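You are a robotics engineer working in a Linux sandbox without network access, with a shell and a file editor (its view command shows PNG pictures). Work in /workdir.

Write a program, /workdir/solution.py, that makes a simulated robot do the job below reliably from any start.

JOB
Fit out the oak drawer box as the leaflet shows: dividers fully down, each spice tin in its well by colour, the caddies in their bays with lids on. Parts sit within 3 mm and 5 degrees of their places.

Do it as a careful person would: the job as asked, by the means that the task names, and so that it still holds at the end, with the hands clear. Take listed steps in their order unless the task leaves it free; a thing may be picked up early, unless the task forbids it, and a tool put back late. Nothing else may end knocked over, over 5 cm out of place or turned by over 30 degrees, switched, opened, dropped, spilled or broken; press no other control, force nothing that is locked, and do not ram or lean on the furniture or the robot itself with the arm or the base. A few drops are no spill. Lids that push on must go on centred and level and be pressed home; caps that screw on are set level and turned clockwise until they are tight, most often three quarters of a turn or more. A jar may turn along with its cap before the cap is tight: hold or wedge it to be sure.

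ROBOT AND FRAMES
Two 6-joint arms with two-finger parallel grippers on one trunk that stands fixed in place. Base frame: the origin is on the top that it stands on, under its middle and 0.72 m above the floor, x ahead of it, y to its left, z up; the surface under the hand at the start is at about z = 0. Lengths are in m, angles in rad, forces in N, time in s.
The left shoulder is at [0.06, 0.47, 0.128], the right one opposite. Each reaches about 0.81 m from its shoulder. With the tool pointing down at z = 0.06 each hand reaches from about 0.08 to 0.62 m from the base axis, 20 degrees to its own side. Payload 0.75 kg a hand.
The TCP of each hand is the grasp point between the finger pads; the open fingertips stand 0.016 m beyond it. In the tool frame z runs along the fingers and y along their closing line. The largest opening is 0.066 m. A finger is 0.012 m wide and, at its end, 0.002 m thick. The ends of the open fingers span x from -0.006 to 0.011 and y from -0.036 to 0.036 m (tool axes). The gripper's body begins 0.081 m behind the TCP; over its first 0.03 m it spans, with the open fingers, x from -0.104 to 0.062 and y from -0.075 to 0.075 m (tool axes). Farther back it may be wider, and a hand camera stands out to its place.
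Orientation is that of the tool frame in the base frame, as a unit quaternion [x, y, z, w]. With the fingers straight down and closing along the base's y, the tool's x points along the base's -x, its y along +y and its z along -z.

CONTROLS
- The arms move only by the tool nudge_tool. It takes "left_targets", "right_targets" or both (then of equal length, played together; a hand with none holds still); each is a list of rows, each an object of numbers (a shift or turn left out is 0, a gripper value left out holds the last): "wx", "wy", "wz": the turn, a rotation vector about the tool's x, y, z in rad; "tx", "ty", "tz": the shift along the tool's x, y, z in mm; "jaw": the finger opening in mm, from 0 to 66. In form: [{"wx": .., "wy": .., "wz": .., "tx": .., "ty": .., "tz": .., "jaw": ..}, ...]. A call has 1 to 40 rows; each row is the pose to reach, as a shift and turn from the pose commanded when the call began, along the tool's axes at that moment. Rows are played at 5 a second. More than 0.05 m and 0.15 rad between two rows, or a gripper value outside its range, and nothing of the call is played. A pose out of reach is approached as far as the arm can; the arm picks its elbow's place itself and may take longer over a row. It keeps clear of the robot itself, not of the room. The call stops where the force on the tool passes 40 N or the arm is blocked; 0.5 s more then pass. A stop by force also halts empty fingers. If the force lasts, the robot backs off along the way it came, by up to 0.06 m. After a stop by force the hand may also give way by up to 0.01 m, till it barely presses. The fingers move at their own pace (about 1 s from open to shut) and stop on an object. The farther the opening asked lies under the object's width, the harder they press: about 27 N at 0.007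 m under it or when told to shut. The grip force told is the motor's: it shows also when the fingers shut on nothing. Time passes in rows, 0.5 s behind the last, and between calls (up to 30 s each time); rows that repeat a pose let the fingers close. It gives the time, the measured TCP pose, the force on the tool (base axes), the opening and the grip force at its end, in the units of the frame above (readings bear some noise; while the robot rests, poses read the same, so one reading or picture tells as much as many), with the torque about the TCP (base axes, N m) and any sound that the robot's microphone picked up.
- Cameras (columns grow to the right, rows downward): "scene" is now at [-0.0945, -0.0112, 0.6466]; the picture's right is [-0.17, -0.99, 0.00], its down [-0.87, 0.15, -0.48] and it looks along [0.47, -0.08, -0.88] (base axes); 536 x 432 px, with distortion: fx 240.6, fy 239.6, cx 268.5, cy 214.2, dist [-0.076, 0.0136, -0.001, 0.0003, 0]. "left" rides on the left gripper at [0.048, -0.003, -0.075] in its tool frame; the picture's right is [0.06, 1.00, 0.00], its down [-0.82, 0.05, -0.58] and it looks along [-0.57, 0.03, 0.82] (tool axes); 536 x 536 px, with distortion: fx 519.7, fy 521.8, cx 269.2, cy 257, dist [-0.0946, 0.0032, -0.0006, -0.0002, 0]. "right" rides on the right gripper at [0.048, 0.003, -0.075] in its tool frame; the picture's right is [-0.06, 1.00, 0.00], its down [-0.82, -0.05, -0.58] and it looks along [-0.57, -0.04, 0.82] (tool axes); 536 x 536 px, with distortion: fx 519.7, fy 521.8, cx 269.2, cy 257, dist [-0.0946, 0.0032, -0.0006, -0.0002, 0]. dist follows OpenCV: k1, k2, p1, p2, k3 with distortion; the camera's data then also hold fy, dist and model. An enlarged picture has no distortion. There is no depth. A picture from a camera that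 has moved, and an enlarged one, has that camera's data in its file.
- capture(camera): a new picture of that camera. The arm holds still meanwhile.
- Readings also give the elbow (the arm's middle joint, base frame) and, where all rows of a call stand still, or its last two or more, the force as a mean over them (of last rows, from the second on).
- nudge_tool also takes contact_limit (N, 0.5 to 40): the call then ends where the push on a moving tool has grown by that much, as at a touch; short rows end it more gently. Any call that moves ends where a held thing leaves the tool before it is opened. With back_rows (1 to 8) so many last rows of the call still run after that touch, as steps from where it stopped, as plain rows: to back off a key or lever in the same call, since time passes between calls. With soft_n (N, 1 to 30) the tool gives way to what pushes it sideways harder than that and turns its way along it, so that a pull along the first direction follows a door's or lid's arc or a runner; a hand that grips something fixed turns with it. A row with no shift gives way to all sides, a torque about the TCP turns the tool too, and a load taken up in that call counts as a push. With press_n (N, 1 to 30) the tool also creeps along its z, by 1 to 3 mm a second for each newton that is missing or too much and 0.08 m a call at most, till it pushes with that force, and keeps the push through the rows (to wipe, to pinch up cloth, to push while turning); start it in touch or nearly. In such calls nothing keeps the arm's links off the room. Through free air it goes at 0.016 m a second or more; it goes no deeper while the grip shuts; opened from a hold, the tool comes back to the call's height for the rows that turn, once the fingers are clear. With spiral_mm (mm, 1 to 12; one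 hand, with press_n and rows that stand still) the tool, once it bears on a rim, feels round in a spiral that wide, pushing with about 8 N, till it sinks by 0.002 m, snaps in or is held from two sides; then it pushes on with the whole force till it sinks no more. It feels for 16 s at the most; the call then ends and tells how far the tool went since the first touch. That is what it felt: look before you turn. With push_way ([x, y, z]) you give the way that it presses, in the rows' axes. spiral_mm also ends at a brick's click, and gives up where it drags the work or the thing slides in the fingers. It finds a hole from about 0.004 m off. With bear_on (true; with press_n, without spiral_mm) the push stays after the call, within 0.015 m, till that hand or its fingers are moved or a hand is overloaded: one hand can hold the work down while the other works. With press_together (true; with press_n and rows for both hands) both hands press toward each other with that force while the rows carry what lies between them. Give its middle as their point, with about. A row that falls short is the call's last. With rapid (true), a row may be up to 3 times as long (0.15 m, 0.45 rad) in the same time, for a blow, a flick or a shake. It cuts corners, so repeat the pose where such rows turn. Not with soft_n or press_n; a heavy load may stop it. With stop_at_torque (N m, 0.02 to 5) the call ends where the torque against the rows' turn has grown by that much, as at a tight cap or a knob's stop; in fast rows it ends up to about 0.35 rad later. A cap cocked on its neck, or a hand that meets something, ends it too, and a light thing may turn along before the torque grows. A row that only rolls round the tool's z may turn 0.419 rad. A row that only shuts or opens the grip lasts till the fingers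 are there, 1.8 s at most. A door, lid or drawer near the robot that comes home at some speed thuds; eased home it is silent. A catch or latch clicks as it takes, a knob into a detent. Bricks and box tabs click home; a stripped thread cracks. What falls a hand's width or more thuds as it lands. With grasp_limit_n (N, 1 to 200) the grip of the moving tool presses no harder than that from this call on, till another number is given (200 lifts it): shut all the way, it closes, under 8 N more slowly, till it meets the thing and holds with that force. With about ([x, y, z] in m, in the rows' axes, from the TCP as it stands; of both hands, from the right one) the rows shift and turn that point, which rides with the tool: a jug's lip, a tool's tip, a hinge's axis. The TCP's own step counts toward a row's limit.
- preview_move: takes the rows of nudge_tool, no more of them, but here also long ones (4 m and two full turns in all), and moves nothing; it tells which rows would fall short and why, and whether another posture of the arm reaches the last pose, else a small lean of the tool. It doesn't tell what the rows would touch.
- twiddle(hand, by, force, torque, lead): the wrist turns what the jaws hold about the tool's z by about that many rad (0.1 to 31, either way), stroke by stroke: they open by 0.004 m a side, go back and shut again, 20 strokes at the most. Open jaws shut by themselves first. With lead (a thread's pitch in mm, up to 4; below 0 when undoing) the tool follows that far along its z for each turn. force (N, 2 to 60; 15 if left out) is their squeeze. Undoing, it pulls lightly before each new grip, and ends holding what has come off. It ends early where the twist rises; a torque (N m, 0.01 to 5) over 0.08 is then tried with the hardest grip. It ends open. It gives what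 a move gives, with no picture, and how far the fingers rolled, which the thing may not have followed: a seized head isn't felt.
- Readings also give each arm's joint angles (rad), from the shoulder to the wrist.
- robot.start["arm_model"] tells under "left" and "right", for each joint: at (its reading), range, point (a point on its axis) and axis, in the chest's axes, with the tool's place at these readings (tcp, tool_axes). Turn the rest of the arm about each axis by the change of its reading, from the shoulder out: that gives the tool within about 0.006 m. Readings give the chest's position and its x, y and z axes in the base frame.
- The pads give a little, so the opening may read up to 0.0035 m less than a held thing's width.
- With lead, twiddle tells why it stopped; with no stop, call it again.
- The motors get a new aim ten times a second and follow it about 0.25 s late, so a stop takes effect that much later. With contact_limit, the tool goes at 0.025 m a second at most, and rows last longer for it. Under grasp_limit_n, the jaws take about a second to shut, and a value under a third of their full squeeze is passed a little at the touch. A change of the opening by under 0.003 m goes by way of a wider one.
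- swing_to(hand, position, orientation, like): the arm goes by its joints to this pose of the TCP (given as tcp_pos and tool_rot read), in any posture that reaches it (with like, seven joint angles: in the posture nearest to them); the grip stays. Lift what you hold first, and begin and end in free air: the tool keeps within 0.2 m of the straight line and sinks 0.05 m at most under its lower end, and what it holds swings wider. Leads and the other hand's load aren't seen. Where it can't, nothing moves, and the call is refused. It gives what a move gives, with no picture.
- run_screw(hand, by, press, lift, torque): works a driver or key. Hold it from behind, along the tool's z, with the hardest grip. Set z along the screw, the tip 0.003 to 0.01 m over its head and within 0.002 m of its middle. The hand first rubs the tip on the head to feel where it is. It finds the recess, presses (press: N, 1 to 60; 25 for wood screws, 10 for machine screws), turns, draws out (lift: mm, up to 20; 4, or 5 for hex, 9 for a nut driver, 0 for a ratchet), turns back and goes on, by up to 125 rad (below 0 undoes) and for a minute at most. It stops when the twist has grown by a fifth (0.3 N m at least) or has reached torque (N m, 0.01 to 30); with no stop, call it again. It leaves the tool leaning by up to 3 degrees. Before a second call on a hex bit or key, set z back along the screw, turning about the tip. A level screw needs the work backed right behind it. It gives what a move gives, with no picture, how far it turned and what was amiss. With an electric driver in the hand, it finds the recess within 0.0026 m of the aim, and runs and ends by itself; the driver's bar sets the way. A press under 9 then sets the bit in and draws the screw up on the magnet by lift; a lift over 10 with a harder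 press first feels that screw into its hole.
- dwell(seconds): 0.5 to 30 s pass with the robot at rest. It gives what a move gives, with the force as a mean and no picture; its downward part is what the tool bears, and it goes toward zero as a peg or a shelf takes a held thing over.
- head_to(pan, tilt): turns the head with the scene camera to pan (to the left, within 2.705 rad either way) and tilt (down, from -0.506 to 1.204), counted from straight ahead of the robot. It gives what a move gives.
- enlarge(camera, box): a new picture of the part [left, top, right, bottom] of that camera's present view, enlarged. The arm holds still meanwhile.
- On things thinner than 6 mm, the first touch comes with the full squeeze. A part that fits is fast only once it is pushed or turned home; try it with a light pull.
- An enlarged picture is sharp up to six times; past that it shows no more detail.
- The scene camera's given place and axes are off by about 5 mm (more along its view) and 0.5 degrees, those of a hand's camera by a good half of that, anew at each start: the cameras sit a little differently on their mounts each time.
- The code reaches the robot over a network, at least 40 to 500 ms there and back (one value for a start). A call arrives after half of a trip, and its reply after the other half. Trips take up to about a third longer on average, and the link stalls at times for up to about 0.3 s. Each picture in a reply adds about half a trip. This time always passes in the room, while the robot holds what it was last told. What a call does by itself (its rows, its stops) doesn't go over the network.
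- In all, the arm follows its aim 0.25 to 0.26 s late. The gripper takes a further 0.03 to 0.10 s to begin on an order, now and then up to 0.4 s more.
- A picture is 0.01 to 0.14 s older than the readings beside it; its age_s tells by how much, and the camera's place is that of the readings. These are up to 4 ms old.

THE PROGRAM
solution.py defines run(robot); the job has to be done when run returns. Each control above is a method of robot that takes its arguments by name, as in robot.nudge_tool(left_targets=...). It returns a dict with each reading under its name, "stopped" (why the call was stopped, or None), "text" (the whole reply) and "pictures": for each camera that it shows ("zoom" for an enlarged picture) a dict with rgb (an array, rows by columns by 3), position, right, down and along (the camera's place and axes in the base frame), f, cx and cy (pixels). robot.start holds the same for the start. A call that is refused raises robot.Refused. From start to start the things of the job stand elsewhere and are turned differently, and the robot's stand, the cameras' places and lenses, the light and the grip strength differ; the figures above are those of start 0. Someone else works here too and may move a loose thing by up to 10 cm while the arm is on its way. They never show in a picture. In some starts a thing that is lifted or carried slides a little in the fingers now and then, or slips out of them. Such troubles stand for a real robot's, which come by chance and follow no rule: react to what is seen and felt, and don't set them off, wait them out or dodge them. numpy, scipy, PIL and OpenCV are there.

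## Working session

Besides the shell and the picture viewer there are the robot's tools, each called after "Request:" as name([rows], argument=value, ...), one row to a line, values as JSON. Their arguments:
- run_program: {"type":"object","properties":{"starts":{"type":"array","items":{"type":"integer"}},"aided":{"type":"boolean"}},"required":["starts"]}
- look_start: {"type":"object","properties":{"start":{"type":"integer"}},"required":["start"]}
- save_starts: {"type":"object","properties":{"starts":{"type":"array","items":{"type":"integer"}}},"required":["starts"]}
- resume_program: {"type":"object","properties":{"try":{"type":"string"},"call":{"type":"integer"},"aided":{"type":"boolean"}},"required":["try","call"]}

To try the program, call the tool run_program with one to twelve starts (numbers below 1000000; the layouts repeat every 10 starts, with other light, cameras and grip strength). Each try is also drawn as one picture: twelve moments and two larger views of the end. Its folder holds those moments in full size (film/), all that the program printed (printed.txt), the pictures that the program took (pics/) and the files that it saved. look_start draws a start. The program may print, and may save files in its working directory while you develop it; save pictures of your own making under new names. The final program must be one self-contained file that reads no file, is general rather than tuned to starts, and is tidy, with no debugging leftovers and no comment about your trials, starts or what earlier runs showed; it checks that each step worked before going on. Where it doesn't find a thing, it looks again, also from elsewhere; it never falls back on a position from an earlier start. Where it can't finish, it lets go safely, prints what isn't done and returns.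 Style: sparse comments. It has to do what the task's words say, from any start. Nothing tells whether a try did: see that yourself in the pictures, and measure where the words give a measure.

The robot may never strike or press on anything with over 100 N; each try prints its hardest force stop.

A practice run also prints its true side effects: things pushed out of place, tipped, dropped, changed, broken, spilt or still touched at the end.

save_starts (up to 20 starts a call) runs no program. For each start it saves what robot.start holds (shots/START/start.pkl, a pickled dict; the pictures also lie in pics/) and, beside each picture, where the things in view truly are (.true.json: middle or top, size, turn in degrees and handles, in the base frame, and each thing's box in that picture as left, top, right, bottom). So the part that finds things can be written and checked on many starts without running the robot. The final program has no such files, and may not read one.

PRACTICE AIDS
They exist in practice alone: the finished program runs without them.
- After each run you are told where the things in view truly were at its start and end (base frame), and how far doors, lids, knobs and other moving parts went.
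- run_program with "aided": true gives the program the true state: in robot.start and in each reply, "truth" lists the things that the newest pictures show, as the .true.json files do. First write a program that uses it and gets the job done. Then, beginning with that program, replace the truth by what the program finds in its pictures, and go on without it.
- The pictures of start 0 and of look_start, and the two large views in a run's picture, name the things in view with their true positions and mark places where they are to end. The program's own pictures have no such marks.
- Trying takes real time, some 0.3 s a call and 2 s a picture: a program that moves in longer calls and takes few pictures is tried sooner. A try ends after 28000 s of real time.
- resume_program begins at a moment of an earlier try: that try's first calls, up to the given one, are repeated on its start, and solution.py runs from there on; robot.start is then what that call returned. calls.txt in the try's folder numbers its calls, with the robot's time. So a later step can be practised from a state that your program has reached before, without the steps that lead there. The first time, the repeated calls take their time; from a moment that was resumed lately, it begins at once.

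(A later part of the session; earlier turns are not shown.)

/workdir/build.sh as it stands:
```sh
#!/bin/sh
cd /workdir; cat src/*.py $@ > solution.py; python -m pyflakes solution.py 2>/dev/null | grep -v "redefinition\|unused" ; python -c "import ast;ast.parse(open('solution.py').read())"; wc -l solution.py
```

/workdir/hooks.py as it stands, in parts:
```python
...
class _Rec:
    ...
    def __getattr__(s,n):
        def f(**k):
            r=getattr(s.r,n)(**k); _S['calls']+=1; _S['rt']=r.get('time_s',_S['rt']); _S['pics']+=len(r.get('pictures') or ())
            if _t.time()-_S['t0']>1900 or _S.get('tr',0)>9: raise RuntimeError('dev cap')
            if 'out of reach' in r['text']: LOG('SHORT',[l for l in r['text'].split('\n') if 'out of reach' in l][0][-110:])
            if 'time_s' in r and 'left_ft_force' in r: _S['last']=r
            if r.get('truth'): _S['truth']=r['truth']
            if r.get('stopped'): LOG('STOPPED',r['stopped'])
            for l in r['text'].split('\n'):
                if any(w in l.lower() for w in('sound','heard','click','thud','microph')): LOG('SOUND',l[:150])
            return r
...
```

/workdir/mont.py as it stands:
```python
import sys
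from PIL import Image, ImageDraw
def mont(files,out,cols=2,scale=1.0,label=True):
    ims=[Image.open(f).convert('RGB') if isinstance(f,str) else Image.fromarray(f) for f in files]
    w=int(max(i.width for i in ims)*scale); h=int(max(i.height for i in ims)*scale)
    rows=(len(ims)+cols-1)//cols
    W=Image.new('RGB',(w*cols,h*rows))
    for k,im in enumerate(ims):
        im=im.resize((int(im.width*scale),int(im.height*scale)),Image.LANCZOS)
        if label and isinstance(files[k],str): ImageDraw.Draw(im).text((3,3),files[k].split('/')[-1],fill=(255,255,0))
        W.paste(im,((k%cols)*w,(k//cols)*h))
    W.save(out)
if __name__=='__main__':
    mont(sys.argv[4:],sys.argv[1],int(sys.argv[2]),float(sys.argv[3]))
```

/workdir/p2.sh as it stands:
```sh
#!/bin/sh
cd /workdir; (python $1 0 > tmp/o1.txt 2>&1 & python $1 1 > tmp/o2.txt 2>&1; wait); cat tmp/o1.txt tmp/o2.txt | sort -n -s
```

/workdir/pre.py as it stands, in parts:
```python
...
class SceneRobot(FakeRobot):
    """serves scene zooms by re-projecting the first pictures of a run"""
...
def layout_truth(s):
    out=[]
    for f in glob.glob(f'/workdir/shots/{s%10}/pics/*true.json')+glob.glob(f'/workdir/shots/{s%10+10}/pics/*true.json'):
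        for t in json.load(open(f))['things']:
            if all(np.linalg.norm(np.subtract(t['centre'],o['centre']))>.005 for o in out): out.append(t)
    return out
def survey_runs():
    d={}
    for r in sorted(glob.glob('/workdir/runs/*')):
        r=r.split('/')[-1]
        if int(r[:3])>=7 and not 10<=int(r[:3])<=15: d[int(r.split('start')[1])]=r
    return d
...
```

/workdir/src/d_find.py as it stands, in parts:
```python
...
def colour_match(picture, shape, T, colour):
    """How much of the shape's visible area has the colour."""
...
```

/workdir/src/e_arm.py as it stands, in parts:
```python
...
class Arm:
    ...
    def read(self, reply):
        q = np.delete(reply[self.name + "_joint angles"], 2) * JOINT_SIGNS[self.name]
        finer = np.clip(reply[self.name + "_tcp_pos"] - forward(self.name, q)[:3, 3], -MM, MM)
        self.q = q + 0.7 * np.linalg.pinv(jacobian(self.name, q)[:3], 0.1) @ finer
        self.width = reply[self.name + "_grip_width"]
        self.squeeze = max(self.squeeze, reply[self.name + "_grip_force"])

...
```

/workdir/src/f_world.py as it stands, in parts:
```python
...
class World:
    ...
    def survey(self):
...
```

```bash
cd /workdir && cat src/h_job.py
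```

```text
# ---------------------------------------------------------------- paths

def eased(rows):
    s = np.arange(1, rows + 1) / rows
    return 0.5 * s + 0.25 * (1 - np.cos(math.pi * s))


def line(A, B, step=0.02):
    d = gap(B, A)
    rows = math.ceil(max(np.linalg.norm(d[:3]) / step, np.linalg.norm(d[3:]) / 0.07, 1e-6))
    return [moved(A, d * s) for s in eased(rows)]


def arc(arm, A, B):
    """A level swing about the shoulder that turns the tool the way its wrist allows."""
    qa, qb = arm.joints(A), arm.joints(B)
    if qa is None or qb is None:
        raise Trouble(f"out of the {arm.name} arm's reach")
    yaw = qb[0] - qa[0] - qb[5] + qa[5]
    yaw += wrap(yaw_of(B @ inv(A)) - yaw)
    tilt = rotvec((rz(-yaw) @ B @ inv(A))[:3, :3])
    wrists = [T[:3, 3] - HAND * T[:3, 2] - SHOULDER[arm.name] for T in (A, B)]
    a, b = [np.array([math.hypot(w[0], w[1]), math.atan2(w[1], w[0]), T[2, 3]]) for w, T in zip(wrists, (A, B))]

    def at(s):
        r, bearing, z = a + (b - a) * s
        R = rz(yaw * s)[:3, :3] @ rot(tilt * s) @ A[:3, :3]
        p = SHOULDER[arm.name] + (r * math.cos(bearing), r * math.sin(bearing), 0) + HAND * R[:, 2]
        return pose((p[0], p[1], z), R)

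    steps = np.array([apart(at(s), at(s + 0.1)) for s in np.arange(10) / 10]).max(0) * 10
    return [at(s) for s in eased(max(1, math.ceil(max(steps / (0.022, 0.085)))))]


def hinged(spread, thing):
    """Covariance of a held thing's pose from deviations about the fingertips."""
    return pivoted(spread, thing.local[:3, 3] - (PAD_X, 0, 0.6 * TIP), np.eye(3))


# A part goes in by stages, each past a gate: the height (mm) at which it could catch on an edge.
# Waypoints are offsets from its place in the box's axes: x, y, z in mm and a tilt in degrees.
# It passes one edge with room to spare, then leans on that side to pass the opposite one.
Stage = namedtuple("Stage", "gate waypoints look")


def stages(thing):
    kind = thing.kind
    if kind in ("dark", "cross"):
        k = 1 if thing.grasp.T[1, 3] > -5 * MM else -1
        route = [Stage(54, [(0, 1.2 * k, 61.2, 2.2 * k), (0, 1.2 * k, 53.5, 2.2 * k), (0, -1.8 * k, 53, 2.2 * k),
                            (0, -1.8 * k, 46, 1.0 * k)], True)]
        route += [Stage(19.5, [(0, 0, 22, 0), (0, 0, 14, 0)], False)] * (kind == "cross")
    elif kind == "twin":
        route = [Stage(54, [(1.5, 0, 56.5, 0), (1.5, 0, 49, 0)], False),
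                 Stage(40, [(-1.8, 0, 42.5, 0), (-1.8, 0, 35, 0)], True)]
    elif kind == "rack":
        route = [Stage(54, [(-3, 2.5, 62, 2.2), (-3, 2.5, 53.5, 2.2), (-3, -2.5, 53, 2.2), (-3, -2.5, 47, 0.5)], False),
                 Stage(40, [(3, 0, 43, 0), (3, 0, 34, 0)], True)]
    elif kind == "caddy":
        x = 3 * (thing.seat[0, 3] < GROOVES[0] * MM)
        route = [Stage(54, [(x, -3, 58, 0), (x, -3, 47, 0)], False), Stage(40, [(-x, 2.8, 43, 0), (-x, 2.8, 34, 0)], False)]
    elif kind == "tin":
        route = [Stage(22, [(0, 0, 24.5, 0), (0, 0, 17, 0)], False)]
    else:
        route = [Stage(6, [(0, 0, 8.5, 0), (0, 0, 1.5, 0)], True)]
    return route


# ---------------------------------------------------------------- the job

FINGERTIP = np.array([[0, 0, TIP]])
IN_HAND = np.array([2 * MM, 0.5 * MM, 1.5 * MM, 0.02, 0.04, 0.02])
PECKS = [(0, 0), (0, 0), (0.9, 0.9), (-0.9, -0.9), (0.9, -0.9), (-0.9, 0.9)]


class Job:
    def __init__(self, robot):
        self.world = World(robot)
        self.box = self.world.box

    def travel(self, arm, B, jaw=None, rest=2):
        """Up to cruising height, across, and down to B."""
        held = self.world.held(arm)
        low = np.r_[corners(held.shape, held.local) if held else FINGERTIP, BODY_POINTS]
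        A = arm.at()
        up, over = [raised(T, max(0.0, CRUISE - 0.01 - apply(T, low)[:, 2].min())) for T in (A, B)]
        arm.follow(line(A, up, 0.012) + arc(arm, up, over) + line(over, B, 0.012), jaw, rest, rest == 2)

    def park(self, arm):
        """Out of the way, with the hand camera on the box."""
        p = np.array([0.24, SHOULDER[arm.name][1], 0.27])
        bearing = math.atan2(*(self.box.at()[:3, 3] - p)[1::-1])
        H = shift(*p) @ rz(bearing) @ DOWN @ ry(-0.35)
        if max(apart(arm.at(), H)) > 0.05:
            self.travel(arm, H, rest=1)
        if arm.jaw < OPEN and not self.world.held(arm):
            arm.grip(OPEN, 2)

    def calibrate(self, arm):
        """Finds where the hand camera sits and how the joints are off, from a few views of the box."""
        centre = self.box.at()[:3, 3] + (0, 0, 0.03)
        bearing = math.atan2(*(centre - SHOULDER[arm.name])[1::-1])
        side = math.copysign(1, SHOULDER[arm.name][1])
        shots = []
        for swivel, pitch, jaw in ((-0.6, 0.3, OPEN), (0.0, 0.1, 0.05), (0.6, 0.3, OPEN)):
            for lean, distance in ((0, 0.3), (0.1, 0.32), (0.2, 0.34), (0.3, 0.4)):
                R = rz(bearing + side * swivel) @ DOWN @ ry(-pitch - lean)
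                H = shift(*centre) @ R @ pose(-distance * arm.camera[:3, 2] - arm.camera[:3, 3])
                if strain(arm, H) < 0.3:
                    self.travel(arm, raised(H, max(0.0, 0.13 - H[2, 3])), jaw)
                    shots.append((arm.picture(), arm.q, arm.width))
                    break

        def fingers(width):
            return lambda p: [("finger", FINGERS[k], inv(p["camera"]) @ shift(y=k * width / 2), SNUG) for k in (-1, 1)]

        fit = Fit({"camera": Unknown(arm.camera, [2 * MM] * 3 + [0.004] * 3)}, [(p, fingers(w)) for p, _, w in shots])
        if fit.solve(2):
            arm.camera = fit.poses["camera"]
        good = 0
        for picture, arm.q, arm.width in shots:
            fit = self.world.fit([picture], {arm: arm.spread()}, 3 if good else 8)
            if fit and fit.support()[1] > 0.55:
                self.world.accept(fit)
                good += 1
        arm.grip(0.0, 3)  # tells how hard the fingers can squeeze
        self.park(arm)
        return good >= 2

    def look_around(self):
        """Looks for missing things through the hand cameras, and from the head with the arms elsewhere."""
        world = self.world
        for bearing in (-75, -35, 5, 40):
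            for arm in world.arms:
                if any(t.local is None for t in world.parts if t not in world.dividers) and not world.held(arm):
                    outward = math.copysign(1, SHOULDER[arm.name][1])
                    self.travel(arm, shift(*SHOULDER[arm.name][:2], 0.26) @ rz(outward * bearing * DEG) @ shift(0.2) @ DOWN)
                    world.find_missing([Overhead(arm.picture())])
                    world.find_missing(world.overview())
        for arm in world.arms:
            self.park(arm)

    def aim(self, arm, thing):
        """Makes sure through the hand camera that the thing lies as planned, and where exactly."""
        world, planned = self.world, thing.at()
        views = [arm.picture()]
        if thing.ways:
            views.append(world.zoom(corners(thing.shape, planned, 0.02)))
            world.tell_way_up(thing, views)
        fit = world.fit(views, {thing: thing.spread, **world.surroundings(thing, planned, views)}, 2)
        if not fit or fit.quality(thing.name) < (0.33 if thing.troubles else 0.42):
            world.refuted.append((thing.kind, planned))
            raise Lost("it is not where it was")
        others = [t.name for t in world.neighbours(thing, planned)]
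        if thing.troubles % 2 == 0 and any(fit.support(name)[0] > 40 and fit.quality(name) < 0.25 for name in others):
            raise Trouble("something near it has moved")
        world.accept(fit)
        if apart(thing.at(), planned)[1] > 0.3:
            raise Trouble("it lies another way up")

    def pick(self, arm, thing, grasp):
        self.world.before = self.world.snapshot()
        height = max(0.03, (0.112 if upright(thing.at()) else 0.1) - (thing.at() @ grasp.T)[2, 3])
        view = before_grip(thing.at(), grasp, height)
        aside = shift(*(view[:3, :3] @ (0.025, 0, -0.03))[:2]) @ view
        if upright(thing.at()) and strain(arm, aside) < math.inf and clearance(BODY_POINTS, aside, self.world.fixtures) > 0.02:
            view = aside
        thing.missed.append(thing.at() @ grasp.T)
        self.travel(arm, view, OPEN)
        self.aim(arm, thing)
        if thing.parent is None:
            thing.origin = thing.at()
        above, near, H = [before_grip(thing.at(), grasp, h) for h in (height, 0.03, 0)]
        arm.follow(line(arm.at(), above) + line(above, near), grasp.wide)
        arm.settle(near, FINGERTIP, 2 * MM)
        arm.follow(line(near, H, 0.008))
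        self.close(arm, thing, grasp)
        thing.missed.clear()

    def close(self, arm, thing, grasp):
        T = thing.at()
        if apart(arm.at(), T @ grasp.T)[0] > 7 * MM:
            raise Trouble("the fingers met something")
        arm.settle(T @ grasp.T, FINGERTIP, 1.2 * MM, 3)
        arm.grip(max(0.0, grasp.width - 12 * MM), 3)
        if not grasp.holds(arm):
            raise Trouble("the grip missed")
        d = gap(inv(arm.at()) @ T @ grasp.T, np.eye(4)) * (1, 0, 1, 0, 1, 0)
        thing.parent, thing.local = arm, moved(np.eye(4), d) @ inv(grasp.T)
        thing.grasp, thing.failures = copy.copy(grasp), 0

    def measure(self, arm, thing, place):
        """Finds hand, held part and box in the pictures of all three cameras; False if it cannot."""
        world, other = self.world, self.world.other(arm)
        if arm.width < thing.grasp.width and not thing.grasp.holds(arm):
            raise Dropped("it has left the fingers")
        area = np.r_[corners(thing.shape, thing.at(), 0.04), corners(thing.shape, place, 0.04)]
        close_by = apart(other.at(), thing.at())[0] < 0.2
        views = [arm.picture(), world.zoom(area), other.picture(None if close_by else area)]
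        before, best, bar = thing.local, None, 0.33
        for attempt, (slid, pushed, effort) in enumerate(((1, 1, 3), (4, 16, 10), (2, 4, 6))):
            if attempt == 2:
                seeds = [shift(PAD_X, 0, 0.6 * TIP + slide) @ ry(pitch * DEG) @ rz(yaw * DEG) @ shift(-PAD_X, 0, -0.6 * TIP)
                         @ before for pitch in range(-45, 46, 15) for slide in (-0.007, 0, 0.007) for yaw in (-12, 0, 12)]
                world.best_pose(thing, views[:2], seeds, lambda t: hinged(IN_HAND * 3, t))
            spreads = {arm: arm.spread(), other: other.spread(), thing: hinged(IN_HAND * slid, thing),
                       self.box: level(0.3 * MM * pushed, 0.002 * pushed)}
            if thing.host in world.parts:
                spreads[thing.host] = level(0.4 * MM, 0.004)
            fit = world.fit(views, spreads, effort)
            if fit and fit.quality(thing.name) > bar and (fit.support("box")[0] < 60 or fit.quality("box") > 0.45):
                best, bar = fit, fit.quality(thing.name) + 0.05
                if bar > 0.55:
                    break
        thing.local = before
        if best:
            world.accept(best)
            thing.grasp.T = inv(thing.local)
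        return best is not None

    def sight(self, arm, thing, place):
        if not self.measure(arm, thing, place):
            thing.failures += 1
            raise Trouble("lost sight of it or of the box")

    def height(self, thing):
        """How far (mm) the part's highest end is above where it belongs."""
        feet = corners(thing.shape, np.eye(4))[:4]
        return (apply(thing.at(), feet) - apply(thing.place(), feet))[:, 2].max() / MM

    def waypoint(self, thing, x, y, z, tilt):
        axes = self.box.at()[:3, :3]
        return moved(thing.place(), np.r_[axes @ (x, y, z) * MM, axes[:, 0] * tilt * DEG]) @ inv(thing.local)

    def sink(self, arm, thing, H, target):
        """Pushes on gently while the part keeps going down."""
        for extra in (2, 4):
            before = self.height(thing)
            if before < target:
                break
            arm.follow([raised(H, -extra * MM)])
            if self.height(thing) > before - 0.8:
                break

    def pass_stage(self, arm, thing, stage, peck):
        poses = [self.waypoint(thing, x + peck[0], y + peck[1], z, tilt) for x, y, z, tilt in stage.waypoints]
        aligned = raised(poses[0], max(0.0, arm.at()[2, 3] - poses[0][2, 3] - 4 * MM))
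        arm.follow(line(arm.at(), aligned, 0.006) + line(aligned, poses[0], 0.008))
        arm.settle(poses[0], corners(thing.shape, thing.local)[:4], 1.2 * MM)
        arm.follow([H for A, B in zip(poses, poses[1:]) for H in line(A, B, 2 * MM)])
        if thing.kind not in ("tin", "lid"):
            self.sink(arm, thing, poses[-1], stage.gate - 3.5)
        if stage.look or self.height(thing) > stage.gate - 3.2:
            self.measure(arm, thing, thing.place())
        return self.height(thing) < stage.gate - 2

    def go_home(self, arm, thing):
        home = self.waypoint(thing, 0, 0, -2.5, 0)
        aligned = raised(home, max(0.0, arm.at()[2, 3] - home[2, 3] - 2 * MM))
        arm.follow(line(arm.at(), aligned, 0.003) + line(aligned, home, 0.005))
        self.sink(arm, thing, home, 1.2)
        if thing.kind != "lid":
            self.measure(arm, thing, thing.place())
        return self.height(thing) < (1.8 if thing in self.world.dividers else 3)

    def lower_in(self, arm, thing):
        route = stages(thing)
        x, y, z, tilt = route[0].waypoints[0]
        self.travel(arm, self.waypoint(thing, x, y, 72 if thing.kind == "tin" else z + 12, tilt))
        self.sight(arm, thing, thing.place())
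        if not Planner(self.world, thing).still_fits(arm):
            raise Trouble("it has shifted in the fingers")
        for stage in route:
            if not any(self.pass_stage(arm, thing, stage, peck) for peck in PECKS):
                thing.failures += 1
                raise Trouble("it did not go in")
        any(self.go_home(arm, thing) for _ in range(3))

    def set_down(self, arm, thing, T):
        self.travel(arm, raised(T, 0.025) @ inv(thing.local))
        self.measure(arm, thing, T)
        H = raised(T, -2 * MM) @ inv(thing.local)
        arm.follow(line(arm.at(), raised(H, 0.022), 0.006) + line(raised(H, 0.022), H, 0.005))
        thing.stops += 1
        self.let_go(arm, thing, None)

    def let_go(self, arm, thing, parent):
        arm.follow([arm.at()], rest=0)
        thing.put(thing.at(), parent)
        thing.failures = 0
        arm.grip(thing.grasp.loose, 2)
        self.park(arm)

    def hand_over(self, thing, giver, meeting, taker, grasp):
        wide = thing.grasp.wide
        self.travel(giver, meeting @ inv(thing.local))
        view = meeting @ grasp.T @ shift(z=-0.05)
        wait = homeward(taker, view, 0.12)
        self.travel(taker, wait, OPEN)
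        try:
            taker.follow(line(wait, view))
            self.sight(giver, thing, meeting)
            H = thing.at() @ grasp.T
            near = H @ shift(z=-0.035)
            taker.follow(line(taker.at(), near), grasp.wide)
            taker.follow(line(near, H, 0.008))
            self.close(taker, thing, grasp)
        finally:
            free = giver if thing.parent is taker else taker
            free.grip(wide, 3)
            A = free.at()
            B = A @ shift(z=-0.05)
            free.follow(line(A, B, 0.012) + line(B, homeward(free, B, 0.12)), rest=0)
            self.park(free)

    def press(self, thing):
        """Pushes down the higher end of a divider with shut fingers."""
        arm, H = Planner(self.world, thing).pressing()
        self.travel(arm, raised(H, 0.02), 0.0)
        arm.settle(raised(H, 0.02), FINGERTIP, 1.5 * MM)
        arm.follow(line(raised(H, 0.02), raised(H, -0.008 - 0.7 * min(self.height(thing), 12) * MM), 0.003))
        self.park(arm)

    def check(self, things):
        """Looks whether the parts sit at their places."""
        world = self.world
        views = world.views(np.concatenate([corners(t.shape, t.at(), 0.05) for t in things]))
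        for thing in things:
            thing.done, best, bar = False, None, 0.3
            for scale in (1, 4):
                spreads = {thing: level(0.7 * MM, 0.01, 2 * MM, 0.012), self.box: level(0.5 * MM, 0.003)}
                spreads = {x: s * scale ** 2 for x, s in spreads.items()}
                fit = world.fit(views, {**spreads, **{arm: arm.spread() for arm in world.arms}}, 2 * scale)
                if fit and fit.quality(thing.name) > bar:
                    best, bar = fit, fit.quality(thing.name) + 0.05
                    if bar > 0.55:
                        break
            if best:
                world.accept(best)
                distance, angle = apart(thing.at(), thing.place())
                thing.done = distance < 2.8 * MM and angle < 4 * DEG and self.height(thing) < 2.2
            if thing.done:
                top = corners(thing.shape, thing.at())[4:].mean(0) - corners(thing.shape, thing.place())[4:].mean(0)
                swivel = wrap(yaw_of(thing.at()) - yaw_of(thing.place()))
                thing.put(moved(thing.place(), np.r_[top[:2], 0, 0, 0, swivel]), self.box)

    def open_goals(self, thing):
        world = self.world
        if thing.kind == "tin":
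            goals = [(rack, inv(rack.seat) @ PLACES["tin"][world.tins.index(thing)]) for rack in [world.rack] if rack.done]
        elif thing.kind == "lid":
            goals = [(caddy, shift(z=48 * MM)) for caddy in world.caddies if caddy.done]
        else:
            goals = [(self.box, seat) for seat in PLACES[thing.kind]]
        taken = [t.at() for t in world.parts if t.done and t.kind == thing.kind]
        return [(host, seat) for host, seat in goals if all(apart(host.at() @ seat, T)[0] > 0.01 for T in taken)]

    def fit_part(self, thing):
        """Takes a part one step on: into its place, or into a better grip."""
        plan = Planner(self.world, thing).plan(self.open_goals(thing))
        arm, grasp = plan.first
        if thing.parent is not arm:
            self.pick(arm, thing, grasp)
        if plan.meeting is not None:
            self.hand_over(thing, arm, plan.meeting, *plan.last)
            arm = plan.last[0]
        if plan.stop is not None:
            self.set_down(arm, thing, plan.stop)
        if plan.goal is not None:
            thing.host, thing.seat = plan.goal
            self.lower_in(arm, thing)
            self.let_go(arm, thing, self.box)
            self.check([thing])
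            for _ in range(3):
                if not thing.done and thing in self.world.dividers and self.height(thing) < 18:
                    self.press(thing)
                    self.check([thing])

    def recover(self, thing, trouble):
        world = self.world
        if isinstance(trouble, Dropped):
            thing.put(thing.at())
        for arm in world.arms:
            if not world.held(arm) and arm.jaw < arm.width - MM:
                arm.grip(min(OPEN, arm.width + 8 * MM), 3)
            self.park(arm)
        world.refresh(thing if isinstance(trouble, Lost) and thing.local is not None else None)
        self.look_around()

    def complete(self, thing):
        trouble = None
        for _ in range(12):
            try:
                if trouble:
                    self.recover(thing, trouble)
                    trouble = None
                if thing.done or thing.local is None or not self.open_goals(thing):
                    return
                self.fit_part(thing)
            except Trouble as new_trouble:
                trouble = new_trouble
                thing.troubles += 1
                print(f"{thing.name}: {trouble}")

    def begin(self):
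        world = self.world
        for x, y in ((0.2, 0.517), (0.3, 0.55), (0.24, 0.45)):
            for arm in world.arms:
                arm.swing(shift(x, math.copysign(y, SHOULDER[arm.name][1]), 0.26) @ DOWN)
            try:
                world.survey()
                break
            except Trouble as trouble:
                print(trouble)
        else:
            raise Trouble("the kit was not found")
        for arm in world.arms:
            if not any(self.calibrate(arm) for _ in range(2)):
                raise Trouble(f"the {arm.name} hand camera did not make out the box")
        self.look_around()

    def fit_out(self):
        world = self.world
        for _ in range(3):
            for thing in world.parts:
                self.complete(thing)
                if thing in world.dividers and not thing.done:
                    return
            for group in (world.tins, world.lids):
                if any(t.done for t in group):
                    self.check([t for t in group if t.done])
            if all(t.done for t in world.parts):
                return

    def finish(self):
        """Puts back whatever is still held and clears the hands."""
        for arm in self.world.arms:
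            thing = self.world.held(arm)
            try:
                if thing:
                    self.set_down(arm, thing, thing.origin)
                elif self.box.local is not None:
                    self.park(arm)
            except Trouble as trouble:
                print(f"{arm.name} arm: {trouble}")


def run(robot):
    job = Job(robot)
    try:
        job.begin()
        job.fit_out()
    except Trouble as trouble:
        print(trouble)
    job.finish()
    left = [t.name for t in job.world.parts if not t.done]
    print("Not done: " + ", ".join(left) if left else "The drawer box is fitted out.")
```

```bash
cd /workdir && export OMP_NUM_THREADS=1 && ./build.sh hooks.py && cat pre.py && cat tmp/t30.py && cat tmp/t21.py && cat lg.sh sm.sh edit.py
```

```text
2308 solution.py
import glob as _g
for _f in sorted(_g.glob('/workdir/src/*.py'))+['/workdir/dev.py']: exec(compile(open(_f).read(),_f,'exec'))
def kind_of(n): return {'oak drawer box':'box','dark grooved divider':'dark','twin slot divider':'twin','cross divider':'cross','dark spice rack':'rack','oak caddy':'caddy','caddy lid':'lid'}.get(n,'tin')
def tpose(t):
    k=kind_of(t['name']); T=shift(*t['centre'][:2],t['foot_top_z'][0])@rz(t['yaw']*DEG)
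    return T@shift(0,-.0245) if k=='box' else T@rz(-math.pi/2) if k=='twin' else T
class FakeRobot: start=pickle.load(open('/workdir/shots/0/start.pkl','rb'))
def unpic(d,N={}):
    p=Picture(dict(rgb=cv2.imdecode(d['png'],1),position=d['cam'][:3,3],right=d['cam'][:3,0],down=d['cam'][:3,1],along=d['cam'][:3,2],f=d['focal'][0],fy=d['focal'][1],cx=d['centre'][0]+.5,cy=d['centre'][1]+.5,dist=d['dist']),N.get(d.get('carrier'))); p.tint=d.get('tint',p.tint); return p
def replay(run,n):
    st,views,spreads,effort,truth=pickle.load(open(glob.glob(f'/workdir/runs/{run}/f{n:03d}.pkl')[0],'rb'))
    w=World(FakeRobot()); N={x.name:x for x in w.arms+[w.box,w.stand]+w.parts}; w.N=N; w.tint=st['tint']; w.truth=truth
    w.head=Picture(FakeRobot.start['pictures']['scene']); w.head.cam=st['head']
    for k,(p,l,d,h,s,o) in st['things'].items(): t=N[k]; t.parent=N.get(p); t.local=l; t.done=d; t.host=N.get(h); t.seat=s; t.origin=o
    for k,d in st['arms'].items(): N[k].__dict__.update(d)
    return w,[unpic(v,N) for v in views],{N[k]:s for k,s in spreads.items()},effort
from PIL import Image
def loadpic(f):
    d=json.load(open(f[:-4]+'.json')); d['rgb']=np.array(Image.open(f).convert('RGB')); return d
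class SceneRobot(FakeRobot):
    """serves scene zooms by re-projecting the first pictures of a run"""
    def __init__(s,run,upto=12):
        fs=sorted(glob.glob(f'/workdir/runs/{run}/pics/0[0-3]*.png')); s.scene=loadpic([f for f in fs if 'scene' in f][1])
        stop=min([i for i,f in enumerate(fs) if i>2 and ('left' in f or 'right' in f)]+[99])
        s.z=[d for d in map(loadpic,[f for f in fs[:stop] if 'zoom' in f]) if np.allclose(d['position'],s.scene['position'],atol=.002)]
    def head_to(s,**k): pass
    def capture(s,camera): return dict(pictures=dict(scene=s.scene))
    def enlarge(s,camera,box):
        W=Picture(s.scene); k=536/(box[2]-box[0]); c=W.rays([((box[0]+box[2])/2,(box[1]+box[3])/2)])[0]
        d=dict(s.scene); d.pop('dist',0); d.pop('fy',0); d['f']=f=W.focal[0]*k; d['cx']=268-c[0]*f; d['cy']=216-c[1]*f
        u,v=np.meshgrid(np.arange(536)+.5,np.arange(432)+.5); R=np.dstack([(u-d['cx'])/f,(v-d['cy'])/f,1+0*u]); im=np.zeros((432,536,3),np.uint8)
        for z in [s.scene]+sorted(s.z,key=lambda z:-abs(math.log(z['f']/f))):
            P=Picture(z); uv=P.project(R@(P.cam[:3,:3].T@W.cam[:3,:3]).T); m=P.inside(uv,0)
            if z is s.scene or m.mean()>.6: im[m]=sample(P.rgb,uv)[m]
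        d['rgb']=im; return dict(pictures=dict(zoom=d))
def layout_truth(s):
    out=[]
    for f in glob.glob(f'/workdir/shots/{s%10}/pics/*true.json')+glob.glob(f'/workdir/shots/{s%10+10}/pics/*true.json'):
        for t in json.load(open(f))['things']:
            if all(np.linalg.norm(np.subtract(t['centre'],o['centre']))>.005 for o in out): out.append(t)
    return out
def survey_runs():
    d={}
    for r in sorted(glob.glob('/workdir/runs/*')):
        r=r.split('/')[-1]
        if int(r[:3])>=7 and not 10<=int(r[:3])<=15: d[int(r.split('start')[1])]=r
    return d
def load_drop(run,k):
    d=pickle.load(open(f'/workdir/runs/{run}/d{k}.pkl','rb')); st=d['state']
    w=World(FakeRobot()); N={x.name:x for x in w.arms+[w.box,w.stand]+w.parts}; w.N=N; w.tint=st['tint']
    w.head=Picture(FakeRobot.start['pictures']['scene']); w.head.cam=st['head']; w.head_fix=d['fix']
    for k,(p,l,dn,h,s,o) in st['things'].items(): t=N[k]; t.parent=N.get(p); t.local=l; t.done=dn; t.host=N.get(h); t.seat=s; t.origin=o
    for k,x in st['arms'].items(): N[k].__dict__.update(x)
    for k in('maps','views','close'): d[k]=[unpic(v,N) for v in d[k]]
    return w,N[d['name']],d
class DropRobot(FakeRobot):
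    """serves zooms by re-projecting the stored pictures of a drop"""
    def __init__(s,w,d): s.w=w; s.d=d
    def wide(s,maps):
        w=s.w; o=dict(FakeRobot.start['pictures']['scene']); cam=inv(w.head_fix)@w.head.cam
        o.update(position=cam[:3,3],right=cam[:3,0],down=cam[:3,1],along=cam[:3,2]); im=np.full((432,536,3),100,np.uint8)
        R=w.head.rays(np.dstack(np.meshgrid(np.arange(536),np.arange(432)))).reshape(432,536,3)
        for P in maps[::-1]:
            uv=P.project(R); m=P.inside(uv,0); im[m]=np.clip(sample(cv2.GaussianBlur(P.rgb,(0,0),.8),uv)[m]*(100/np.median(P.rgb.reshape(-1,3),0)),0,255)
        o['rgb']=im; return o
    def capture(s,camera): return dict(pictures=dict(scene=s.wide(s.d['maps'])))
    def enlarge(s,camera,box):
        w,d=s.w,s.d
        if camera=='scene': W=w.head; src=[p for p in d['maps']+d['views']+d['close'] if not p.carrier]; cam=inv(w.head_fix)@src[0].cam
        else: a=w.N[camera]; W=a.wide; src=[p for p in d['views'] if p.carrier is a]; cam=forward(camera,a.q)@HAND_CAMERA[camera]
        k=536/(box[2]-box[0]); c=W.rays([((box[0]+box[2])/2,(box[1]+box[3])/2)])[0]; f=W.focal[0]*k; h=W.height
        o=dict(position=cam[:3,3],right=cam[:3,0],down=cam[:3,1],along=cam[:3,2],f=f,cx=268-c[0]*f,cy=h/2-c[1]*f)
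        u,v=np.meshgrid(np.arange(536)+.5,np.arange(h)+.5); R=np.dstack([(u-o['cx'])/f,(v-o['cy'])/f,1+0*u]); im=np.zeros((h,536,3),np.uint8)
        for i,P in enumerate(sorted(src,key=lambda z:z.focal[0])):
            uv=P.project(R); m=P.inside(uv,0)|(i==0); im[m]=sample(P.rgb,uv)[m]
        o['rgb']=im; return dict(pictures=dict(zoom=o))
import os
exec(open('/workdir/pre.py').read())
import sys,time
from mont import mont
cases=[(f.split('/')[-2],int(f[-5])) for f in sorted(glob.glob('/workdir/runs/021*/d?.pkl'))]
part=int(sys.argv[1]); sel=os.environ.get('SEL')
n=0
for run,k in cases:
    w,t,d=load_drop(run,k); tr=d['truth']
    if sel and f'{run[-2:]}.{k}' not in sel.split(): continue
    if not sel and (t.kind=='lid' or t.kind=='tin' and k!=7 or t.kind=='caddy' and tr[0]['foot_top_z'][1]<.055): continue
    n+=1
    if n%2!=part: continue
    w.robot=R=DropRobot(w,d)
    w.before=Picture(R.wide(load_drop(run,k-1)[2]['maps'] if k>1 else [Picture(loadpic(f)) for f in sorted(glob.glob(f'/workdir/runs/{run}/pics/*zoom.png'))[:3]]))
    have=[p.carrier for p in d['views']]
    for a in w.arms: a.robot=R
    ov=w.views; w.views=lambda area:[v for v in ov(area) if v.carrier in have]
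    w.parts=[x for x in w.parts if x.local is not None or x is t]
    for g in('tins','caddies','lids'): setattr(w,g,[x for x in getattr(w,g) if x in w.parts])
    t.put(d['last']); t0=time.time(); q=[]
    ob=w.best_pose; w.best_pose=lambda *a:q.append(ob(*a)) or q[-1]
    w.refresh(t)
    s=f"{run[-2:]}.{k} {t.name[:7]:7} true {tr and np.round(np.array(tr[0]['foot_top_z'])*1e3)} q{np.rint(100*np.array(q))} "
    if t.local is not None:
        C=corners(t.shape,t.at()); b=[x for x in layout_truth(int(run[-2:])) if 'box' in x['name']][0]; c=apply(tpose(b)@inv(w.box.at()),C.mean(0))
        s+=f"err {tr and np.round((c-tr[0]['centre'])*1e3)} z {C[:,2].min()*1e3:.0f} {C[:,2].max()*1e3:.0f} up {np.round(t.at()[:3,2],1)} y.{(t.at()*d['last'])[:3,1].sum():.1f} ways {np.round([v-t.ways[0][1] for _,v in t.ways[1:]])}"
    print(s,'%.0fs'%(time.time()-t0),flush=True)
exec(open('/workdir/pre.py').read())
R=survey_runs(); S=sorted(R); S=S[int(sys.argv[1])::2] if len(sys.argv)==2 else list(map(int,sys.argv[2:]))
for s in S:
    t0=time.time(); w=World(SceneRobot(R[s])); log=[]
    old=w.rate
    def rate(thing,T,p):
        r=old(thing,T,p); log.append((thing.kind,thing.colour,r[0],r[1],p.focal[0]>800)); return r
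    w.rate=rate
    try: w.survey()
    except Trouble as e: print(s,e); continue
    tr=layout_truth(s); B=[t for t in tr if 'box' in t['name']][0]; off=w.box.at()@inv(tpose(B))
    def true(k,c,T): return any(kind_of(t['name'])==k and (k!='tin' or c in t['name']) and apart(off@tpose(t),T)[0]<.012 for t in tr)
    o=[]
    for k in('tin','rack','lid','caddy'):
        a=[x[2] for x in log if x[0]==k and x[4] and true(k,x[1],x[3])]; b=[x[2] for x in log if x[0]==k and not true(k,x[1],x[3]) and not any(t.kind==k and t.colour==x[1] and apart(t.at(),x[3])[0]<.012 for t in w.things())]
        o.append('%s %.2f/%.2f'%(k,min(a+[9]),max(b+[0])))
    print(s,'%.0fs'%(time.time()-t0),' '.join(o),'missing',[t.name for t in w.parts if t.local is None],'odd',[(t.name,(t.at()[:2,3]*1e3).round()) for t in w.parts if t.local is not None and not true(t.kind,t.colour,t.at())])
#!/bin/sh
# lg.sh run from to [pattern]
awk -v a=$2 -v b=$3 '$1>=a && $1<=b' /workdir/runs/$1*/log.txt | grep -E "${4:-.}" | sed 's/  */ /g; s/-0\.0/0/g; s/\([( ]\)0\.0/\10/g' | cut -c1-${5:-200}
#!/bin/sh
# summary of a run
./lg.sh $1 ${2:-0} ${3:-9999} 'PLAN|STAGE|TROUBLE|PRESS|False|SEARCH|SOUND|UNEXPL|SHORT' 150 | awk '/PLAN/{printf "\n%s %s %s %s %s: ",$1,$3,$4,$5,($0~/STOP/?"STOP":"")} /STAGE/{printf "%s%s ",$3,($5=="ok"?"+":"X")} /TROUBLE/{s=$0; sub(/^[^(]*\(/,"",s); printf "[%s %s] ",$1,substr(s,2,28)} /SHORT/{printf "[SHORT] "} /PRESS/{printf "PRESS "} /CHECK.*False/{printf "NOTDONE "} /SEARCH/{printf "search:%s ",$NF} /SOUND/{printf "SOUND "} /UNEXPL/{printf "UNEXPL "}' | awk '/X|\[|PRESS|NOTDONE|search|SOUND|UNEXPL/' | cut -c1-${4:-260}
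def sub(path,*pairs):
    s=open(path).read()
    for a,b in pairs:
        assert s.count(a)==1,(path,s.count(a),a)
        s=s.replace(a,b)
    open(path,'w').write(s)
def cut(path,a,b,new):
    s=open(path).read(); assert s.count(a)==1,(path,s.count(a),a); i=s.index(a); j=s.index(b,i+len(a)) if b else len(s)
    open(path,'w').write(s[:i]+new+s[j:])
```

```bash
cd /workdir && export OMP_NUM_THREADS=1 && time ./p2.sh tmp/t30.py && time ./p2.sh tmp/t21.py
```

```text
60.1 caddy 1 true [ 0. 56.] q[37. 37. 27. 26. 37. 37. 18. 33. 27. 31. 31. 30.] err [1. 1. 0.] z 0 56 up [ 1.  -0.1  0. ] y.1.0 ways [-251.   -3. -133.] 23s
62.1 dark di true [ 6. 46.] q[52. 42. 44. 30. 52. 43. 49. 37. 52. 52. 44. 39.] err [ 2. -0.  0.] z 6 47 up [ 0. -0.  1.] y.1.0 ways [-46. -45. -51.] 25s
62.2 twin di true [18. 58.] q[39. 31. 39. 39. 38. 28. 37. 40. 37. 39. 40. 39. 33. 39. 39. 33.] err [2. 0. 0.] z 18 58 up [ 0. -0.  1.] y.1.0 ways [-142. -152.  -29.] 27s
63.1 dark di true [ 2. 10.] q[45. 48. 35. 38. 37. 37. 35. 34. 46. 46. 48. 50. 20. 28. 28. 28. 28. 28. 28. 27.] err [  4.   8. -13.] z -23 8 up [0.  0.8 0.6] y.1.0 ways [-10. -10. -24.] 28s
63.2 twin di true [18. 26.] q[26. 40. 29. 31. 32. 40. 35. 34. 34. 33. 34. 30. 29. 34. 35. 26. 18. 27. 27. 26. 26. 26. 26. 26.] err [ 1.  1. -0.] z 17 26 up [-0. -1.  0.] y.1.0 ways [-184. -194.  -22.] 33s
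64.1 dark di true [ 2. 10.] q[50. 50. 43. 50. 37. 40. 40. 30.] err [-1.  1. -2.] z 0 8 up [-0.  1.  0.] y.1.0 ways [-36.  -8. -44.] 20s
64.2 twin di true [18. 58.] q[35. 36. 28. 35. 29. 43. 43. 34. 30. 43. 43. 33.] err [-1.  1.  0.] z 18 58 up [-0. -0.  1.] y.1.0 ways [-168. -171.  -59.] 24s
65.1 dark di true [ 6. 46.] q[47. 37. 47. 42. 28. 41. 32. 35. 36. 47. 47. 42.] err [-1. -2.  0.] z 6 47 up [0.  0.1 1. ] y.1.0 ways [-21. -21. -34.] 24s
65.2 twin di true [] q[38. 37. 35. 36. 40. 36. 33. 36. 39. 37. 36. 31. 30. 31. 29. 29.] err [] z 17 58 up [-0.   0.3 -1. ] y.1.0 ways [ -3. -24. -14.] 28s
65.4 caddy 2 true [ 0. 56.] q[38. 38. 38. 25. 25. 31. 35. 38. 26. 28. 27. 25.] err [-0. -1.  0.] z 0 56 up [0.9 0.4 0. ] y.1.0 ways [-20. -76. -74.] 16s
65.7 black t true [-8. 48.] q[32. 19. 22. 30. 18. 17. 31. 31. 26. 20. 16. 19.] err [-1.  0. -0.] z 0 40 up [-0.3  1.   0. ] y.-0.2 ways [-38.] 7s
66.1 dark di true [ 6. 46.] q[47. 47. 30. 37. 28. 38. 37. 47. 36. 46. 43. 32.] err [ 0.  1. -0.] z 5 46 up [-0. -0.  1.] y.1.0 ways [-40. -45. -46.] 23s
66.2 twin di true [18. 26.] q[46. 37. 33. 37. 31. 31. 31. 31.] err [0. 0. 0.] z 18 26 up [ 0.1 -1.   0. ] y.1.0 ways [-153. -167.  -46.] 20s
66.7 green t true [ 0. 60.] q[] err [1. 1. 0.] z 0 60 up [-0.  0.  1.] y.1.0 ways [-35.] 2s
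68.1 dark di true [18. 26.] q[46. 43. 36. 46. 27. 24. 32. 34.] err [ 1. -0. -0.] z 17 26 up [-0.1  1.   0. ] y.1.0 ways [-29.  -1. -38.] 18s
68.2 twin di true [ 6. 46.] q[51. 38. 41. 36. 30. 44. 40. 35. 50. 50. 40. 31. 32. 26. 32. 30.] err [1. 1. 0.] z 6 47 up [-0.  -0.1  1. ] y.1.0 ways [-131. -138.  -33.] 26s
68.4 caddy 2 true [ 0. 73.] q[] err [171. -68.  -9.] z 0 54 up [0. 0. 1.] y.0.7 ways [-104.  -90. -108.] 3s
68.7 white t true [ 0. 60.] q[] err [-2.  0.  0.] z 0 60 up [-0.  0.  1.] y.1.0 ways [-46.] 2s
69.1 dark di true [ 5. 61.] q[54. 42. 44. 54. 54. 54. 44. 30.] err [ 3.  0. -0.] z 5 61 up [ 0.1 -0.   1. ] y.1.0 ways [-50. -59. -58.] 18s
69.2 twin di true [18. 58.] q[36. 41. 32. 36. 41. 41. 30. 34. 29. 41. 36. 35.] err [3. 0. 0.] z 18 58 up [-0. -0.  1.] y.1.0 ways [-131. -140.  -39.] 20s
69.3 caddy 1 true [ 0. 56.] q[] err [ 3. -1. -1.] z 0 54 up [0. 0. 1.] y.1.0 ways [-193. -186. -228.] 3s
69.7 black t true [ 0. 60.] q[] err [-2.  1.  0.] z 0 60 up [-0. -0.  1.] y.1.0 ways [-63.] 3s
0 12s tin 0.57/0.31 rack 0.68/0.50 lid 0.60/0.49 caddy 0.61/0.39 missing [] odd [('lid 2', array([ 230., -529.]))]
Traceback (most recent call last):
  File "/workdir/tmp/t21.py", line 4, in <module>
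    t0=time.time(); w=World(SceneRobot(R[s])); log=[]
                            ~~~~~~~~~~^^^^^^
  File "<string>", line 23, in __init__
IndexError: list index out of range
2 9s tin 0.53/0.36 rack 0.66/0.49 lid 0.62/0.47 caddy 0.48/0.36 missing [] odd [('lid 1', array([ 217., -500.]))]
4 9s tin 0.59/0.31 rack 0.72/0.49 lid 0.61/0.47 caddy 0.53/0.41 missing [] odd [('lid 3', array([ 170., -622.]))]
5 10s tin 0.61/0.35 rack 0.72/0.46 lid 0.65/0.50 caddy 0.58/0.35 missing [] odd [('lid 3', array([ 277., -668.]))]
20 10s tin 0.34/0.35 rack 0.56/0.50 lid 0.53/0.49 caddy 0.37/0.42 missing ['black tin', 'green tin', 'caddy 1'] odd [('lid 3', array([ 223., -530.]))]
21 11s tin 0.33/0.38 rack 0.50/0.48 lid 0.41/0.45 caddy 0.32/0.41 missing ['black tin', 'white tin', 'yellow tin', 'red tin', 'caddy 1', 'caddy 2', 'caddy 3', 'lid 1', 'lid 2'] odd []
22 9s tin 0.40/0.35 rack 0.64/0.52 lid 0.51/0.43 caddy 0.40/0.40 missing ['black tin', 'green tin', 'caddy 1'] odd [('lid 1', array([ 207., -494.]))]
23 10s tin 0.30/0.42 rack 0.57/0.51 lid 0.42/0.48 caddy 0.00/0.38 missing ['black tin', 'white tin', 'green tin', 'caddy 1', 'caddy 2', 'caddy 3'] odd [('lid 3', array([ 276., -502.]))]
24 10s tin 0.32/0.41 rack 0.53/0.45 lid 0.57/0.47 caddy 0.33/0.46 missing ['black tin', 'green tin', 'caddy 1', 'caddy 2'] odd [('lid 3', array([ 187., -614.]))]
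25 9s tin 0.43/0.40 rack 0.58/0.53 lid 0.56/0.44 caddy 0.00/0.37 missing ['caddy 1', 'caddy 2', 'caddy 3'] odd [('lid 1', array([ 289., -666.]))]
26 9s tin 0.35/0.36 rack 0.54/0.40 lid 0.54/0.53 caddy 0.39/0.42 missing ['black tin', 'green tin', 'caddy 1'] odd [('lid 3', array([ 172., -677.]))]
27 9s tin 0.35/0.39 rack 0.49/0.42 lid 0.51/0.51 caddy 0.36/0.48 missing ['black tin', 'green tin', 'caddy 1', 'caddy 2'] odd []
28 10s tin 0.28/0.41 rack 0.48/0.48 lid 0.49/0.49 caddy 0.26/0.32 missing ['black tin', 'white tin', 'green tin', 'red tin', 'caddy 1', 'caddy 2', 'caddy 3'] odd [('lid 3', array([ 230., -675.]))]
29 10s tin 0.30/0.47 rack 0.53/0.49 lid 0.46/0.46 caddy 0.00/0.38 missing ['black tin', 'white tin', 'green tin', 'yellow tin', 'caddy 1', 'caddy 2'] odd [('lid 3', array([ 183., -562.]))]
30 9s tin 0.54/0.32 rack 0.62/0.38 lid 0.59/0.48 caddy 0.50/0.40 missing [] odd [('lid 1', array([ 231., -534.]))]
41 10s tin 0.57/0.42 rack 0.71/0.50 lid 0.67/0.57 caddy 0.56/0.39 missing [] odd [('lid 2', array([287., 441.]))]
44 10s tin 0.58/0.42 rack 0.68/0.42 lid 0.63/0.48 caddy 0.51/0.42 missing [] odd [('lid 3', array([ 183., -617.]))]
50 9s tin 0.52/0.32 rack 0.62/0.44 lid 0.58/0.46 caddy 0.46/0.40 missing [] odd [('lid 2', array([ 221., -536.]))]
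55 11s tin 0.60/0.39 rack 0.70/0.40 lid 0.64/0.48 caddy 0.00/0.34 missing ['caddy 1'] odd [('lid 2', array([ 276., -660.]))]
57 9s tin 0.59/0.35 rack 0.58/0.47 lid 0.59/0.48 caddy 0.48/0.40 missing [] odd [('caddy 3', array([550., 352.]))]
60 9s tin 0.60/0.39 rack 0.68/0.46 lid 0.61/0.54 caddy 0.43/0.41 missing [] odd [('lid 3', array([ 228., -532.]))]
63 11s tin 0.58/0.37 rack 0.62/0.42 lid 0.61/0.52 caddy 0.00/0.40 missing ['caddy 1'] odd [('lid 3', array([ 278., -513.]))]
65 10s tin 0.62/0.37 rack 0.72/0.50 lid 0.67/0.49 caddy 0.61/0.34 missing [] odd [('lid 3', array([ 281., -668.]))]
68 10s tin 0.55/0.42 rack 0.74/0.53 lid 0.66/0.45 caddy 0.52/0.37 missing [] odd [('lid 1', array([ 236., -676.]))]
real	3m27.314s
user	6m27.149s
sys	0m9.358s

real	2m47.116s
user	3m49.132s
sys	0m5.541s
```

```bash
cd /workdir && export OMP_NUM_THREADS=1 && cat > tmp/t32.py <<'E'
exec(open('/workdir/pre.py').read())
R=survey_runs()
ims=[]
for s in (55,63,60):
    w=World(SceneRobot(R[s])); old=w.rate
    def rate(thing,T,p):
        r=old(thing,T,p)
        if thing.kind=='caddy' and p.focal[0]>800:
            print(s,(T[:2,3]*1e3).round(),(r[1][:2,3]*1e3).round(),'%.2f'%r[0],'tone %.2f'%colour_match(p,thing.shape,r[1],thing.colour),p.focal[0].round())
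            if r[0]<.45 and len(ims)<6: ims.append(p.rgb)
        return r
    w.rate=rate; w.survey()
    print([ (np.array(t['centre'])*1e3).round() for t in layout_truth(s) if t['name']=='oak caddy'])
cv2.imwrite('tmp/a.png',cv2.resize(np.hstack(ims),None,fx=.5,fy=.5)[...,::-1])
E
python tmp/t32.py; grep SURVEY runs/020_start55/log.txt runs/021_start63/log.txt | cut -c1-500
```

```text
55 [502. 306.] [501. 306.] 0.58 tone 0.47 1640.0
55 [229. 342.] [229. 343.] 0.65 tone 0.55 1595.0
55 [495. 390.] [495. 389.] 0.16 tone 0.70 1640.0
55 [292.  66.] [291.  65.] 0.19 tone 0.43 1640.0
55 [455. 286.] [454. 286.] 0.28 tone 0.55 1640.0
55 [ 539. -502.] [ 537. -503.] 0.26 tone 0.33 1640.0
55 [ 335. -235.] [ 334. -236.] 0.25 tone 0.25 1640.0
55 [ 550. -312.] [ 551. -312.] 0.24 tone 0.31 1640.0
55 [264.  64.] [264.  61.] 0.27 tone 0.48 1640.0
55 [313.  67.] [311.  68.] 0.20 tone 0.41 1640.0
55 [ 242. -676.] [ 242. -676.] 0.20 tone 0.41 1640.0
55 [254. 190.] [255. 191.] 0.17 tone 0.64 1640.0
55 [244. 135.] [243. 138.] 0.14 tone 0.59 1640.0
55 [251. 149.] [253. 151.] 0.15 tone 0.62 1640.0
55 [540. 428.] [540. 428.] 0.00 tone 0.63 1640.0
[array([530., 430.,  27.]), array([491., 308.,  27.]), array([219., 342.,  27.])]
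63 [244. 507.] [245. 507.] 0.58 tone 0.77 1390.0
63 [359. 384.] [358. 383.] 0.63 tone 0.72 1390.0
63 [267. 147.] [266. 148.] 0.17 tone 0.46 1390.0
63 [332. 153.] [333. 153.] 0.19 tone 0.50 1390.0
63 [391. 152.] [391. 153.] 0.20 tone 0.44 1390.0
63 [ 565. -218.] [ 560. -216.] 0.20 tone 0.27 1390.0
63 [372. 148.] [373. 147.] 0.16 tone 0.43 1390.0
63 [348. 147.] [349. 147.] 0.18 tone 0.44 1390.0
63 [ 552. -414.] [ 550. -414.] 0.23 tone 0.29 1390.0
63 [293. 149.] [293. 147.] 0.18 tone 0.48 1390.0
63 [ 558. -227.] [ 556. -223.] 0.17 tone 0.27 1390.0
63 [361. 480.] [361. 479.] 0.14 tone 0.65 1390.0
63 [ 245. -198.] [ 244. -198.] 0.15 tone 0.43 1390.0
63 [424. 149.] [422. 152.] 0.18 tone 0.39 1390.0
63 [316. 149.] [317. 148.] 0.18 tone 0.47 1390.0
63 [400. 523.] [400. 523.] 0.00 tone 0.82 1390.0
63 [404. 505.] [404. 505.] 0.00 tone 0.77 1390.0
[array([349., 391.,  27.]), array([235., 513.,  27.]), array([393., 530.,  27.])]
60 [538. 419.] [538. 419.] 0.43 tone 0.67 1783.0
60 [242. 369.] [242. 369.] 0.63 tone 0.71 1734.0
60 [567. 236.] [567. 236.] 0.61 tone 0.75 1783.0
[array([242., 369.,  27.]), array([566., 234.,  27.]), array([537., 418.,  27.])]
runs/020_start55/log.txt:  20 SURVEY box(301 -80 2) sta(362 154 0) dar(361 94 6) twi(362 134 6) cro(362 174 6) cro(363 214 6) rac(349 -345 -1) bla(101 -345 -0) whi(297 -458 -0) gre(371 -424 -0) yel(261 -545 -0) red(465 -419 -0) cad(229 343 -0) cad(501 306 -0) cad(542 427 0) lid(453 -630 -0) lid(276 -660 -0) lid(421 -515 -0) fix (0.7 0.9 8.0)(0.1 -0.1 0.0) 
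runs/021_start63/log.txt:  20 SURVEY box(324 -39 2) sta(363 247 0) dar(363 187 6) twi(363 227 6) cro(363 267 6) cro(363 307 6) rac(348 -242 -1) bla(313 -352 -0) whi(389 -448 0) gre(412 -351 0) yel(233 -414 -0) red(482 -394 0) cad(243 505 -0) cad(358 383 -0) cad(402 522 -0) lid(489 -592 -0) lid(471 -486 -0) lid(278 -513 -0) fix (-3.2 5.1 -4.4)(0.5 0.3 0.0) 
```

View /workdir/tmp/a.png

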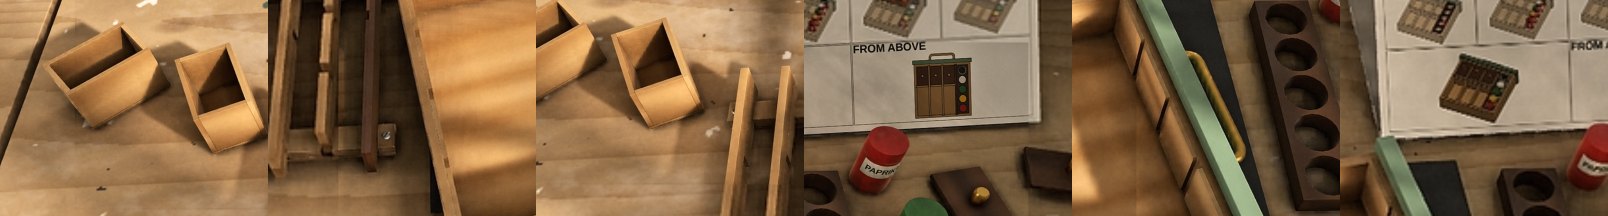

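```bash
cd /workdir && sed -i "s/>1900 or _S.get('tr',0)>9/>2600 or _S.get('tr',0)>12/" hooks.py && ./build.sh hooks.py && df -h /workdir | tail -1 && du -sh runs
```

```text
2308 solution.py
/dev/vda        252G  4.7G   77G   6% /
3.3G	runs
```

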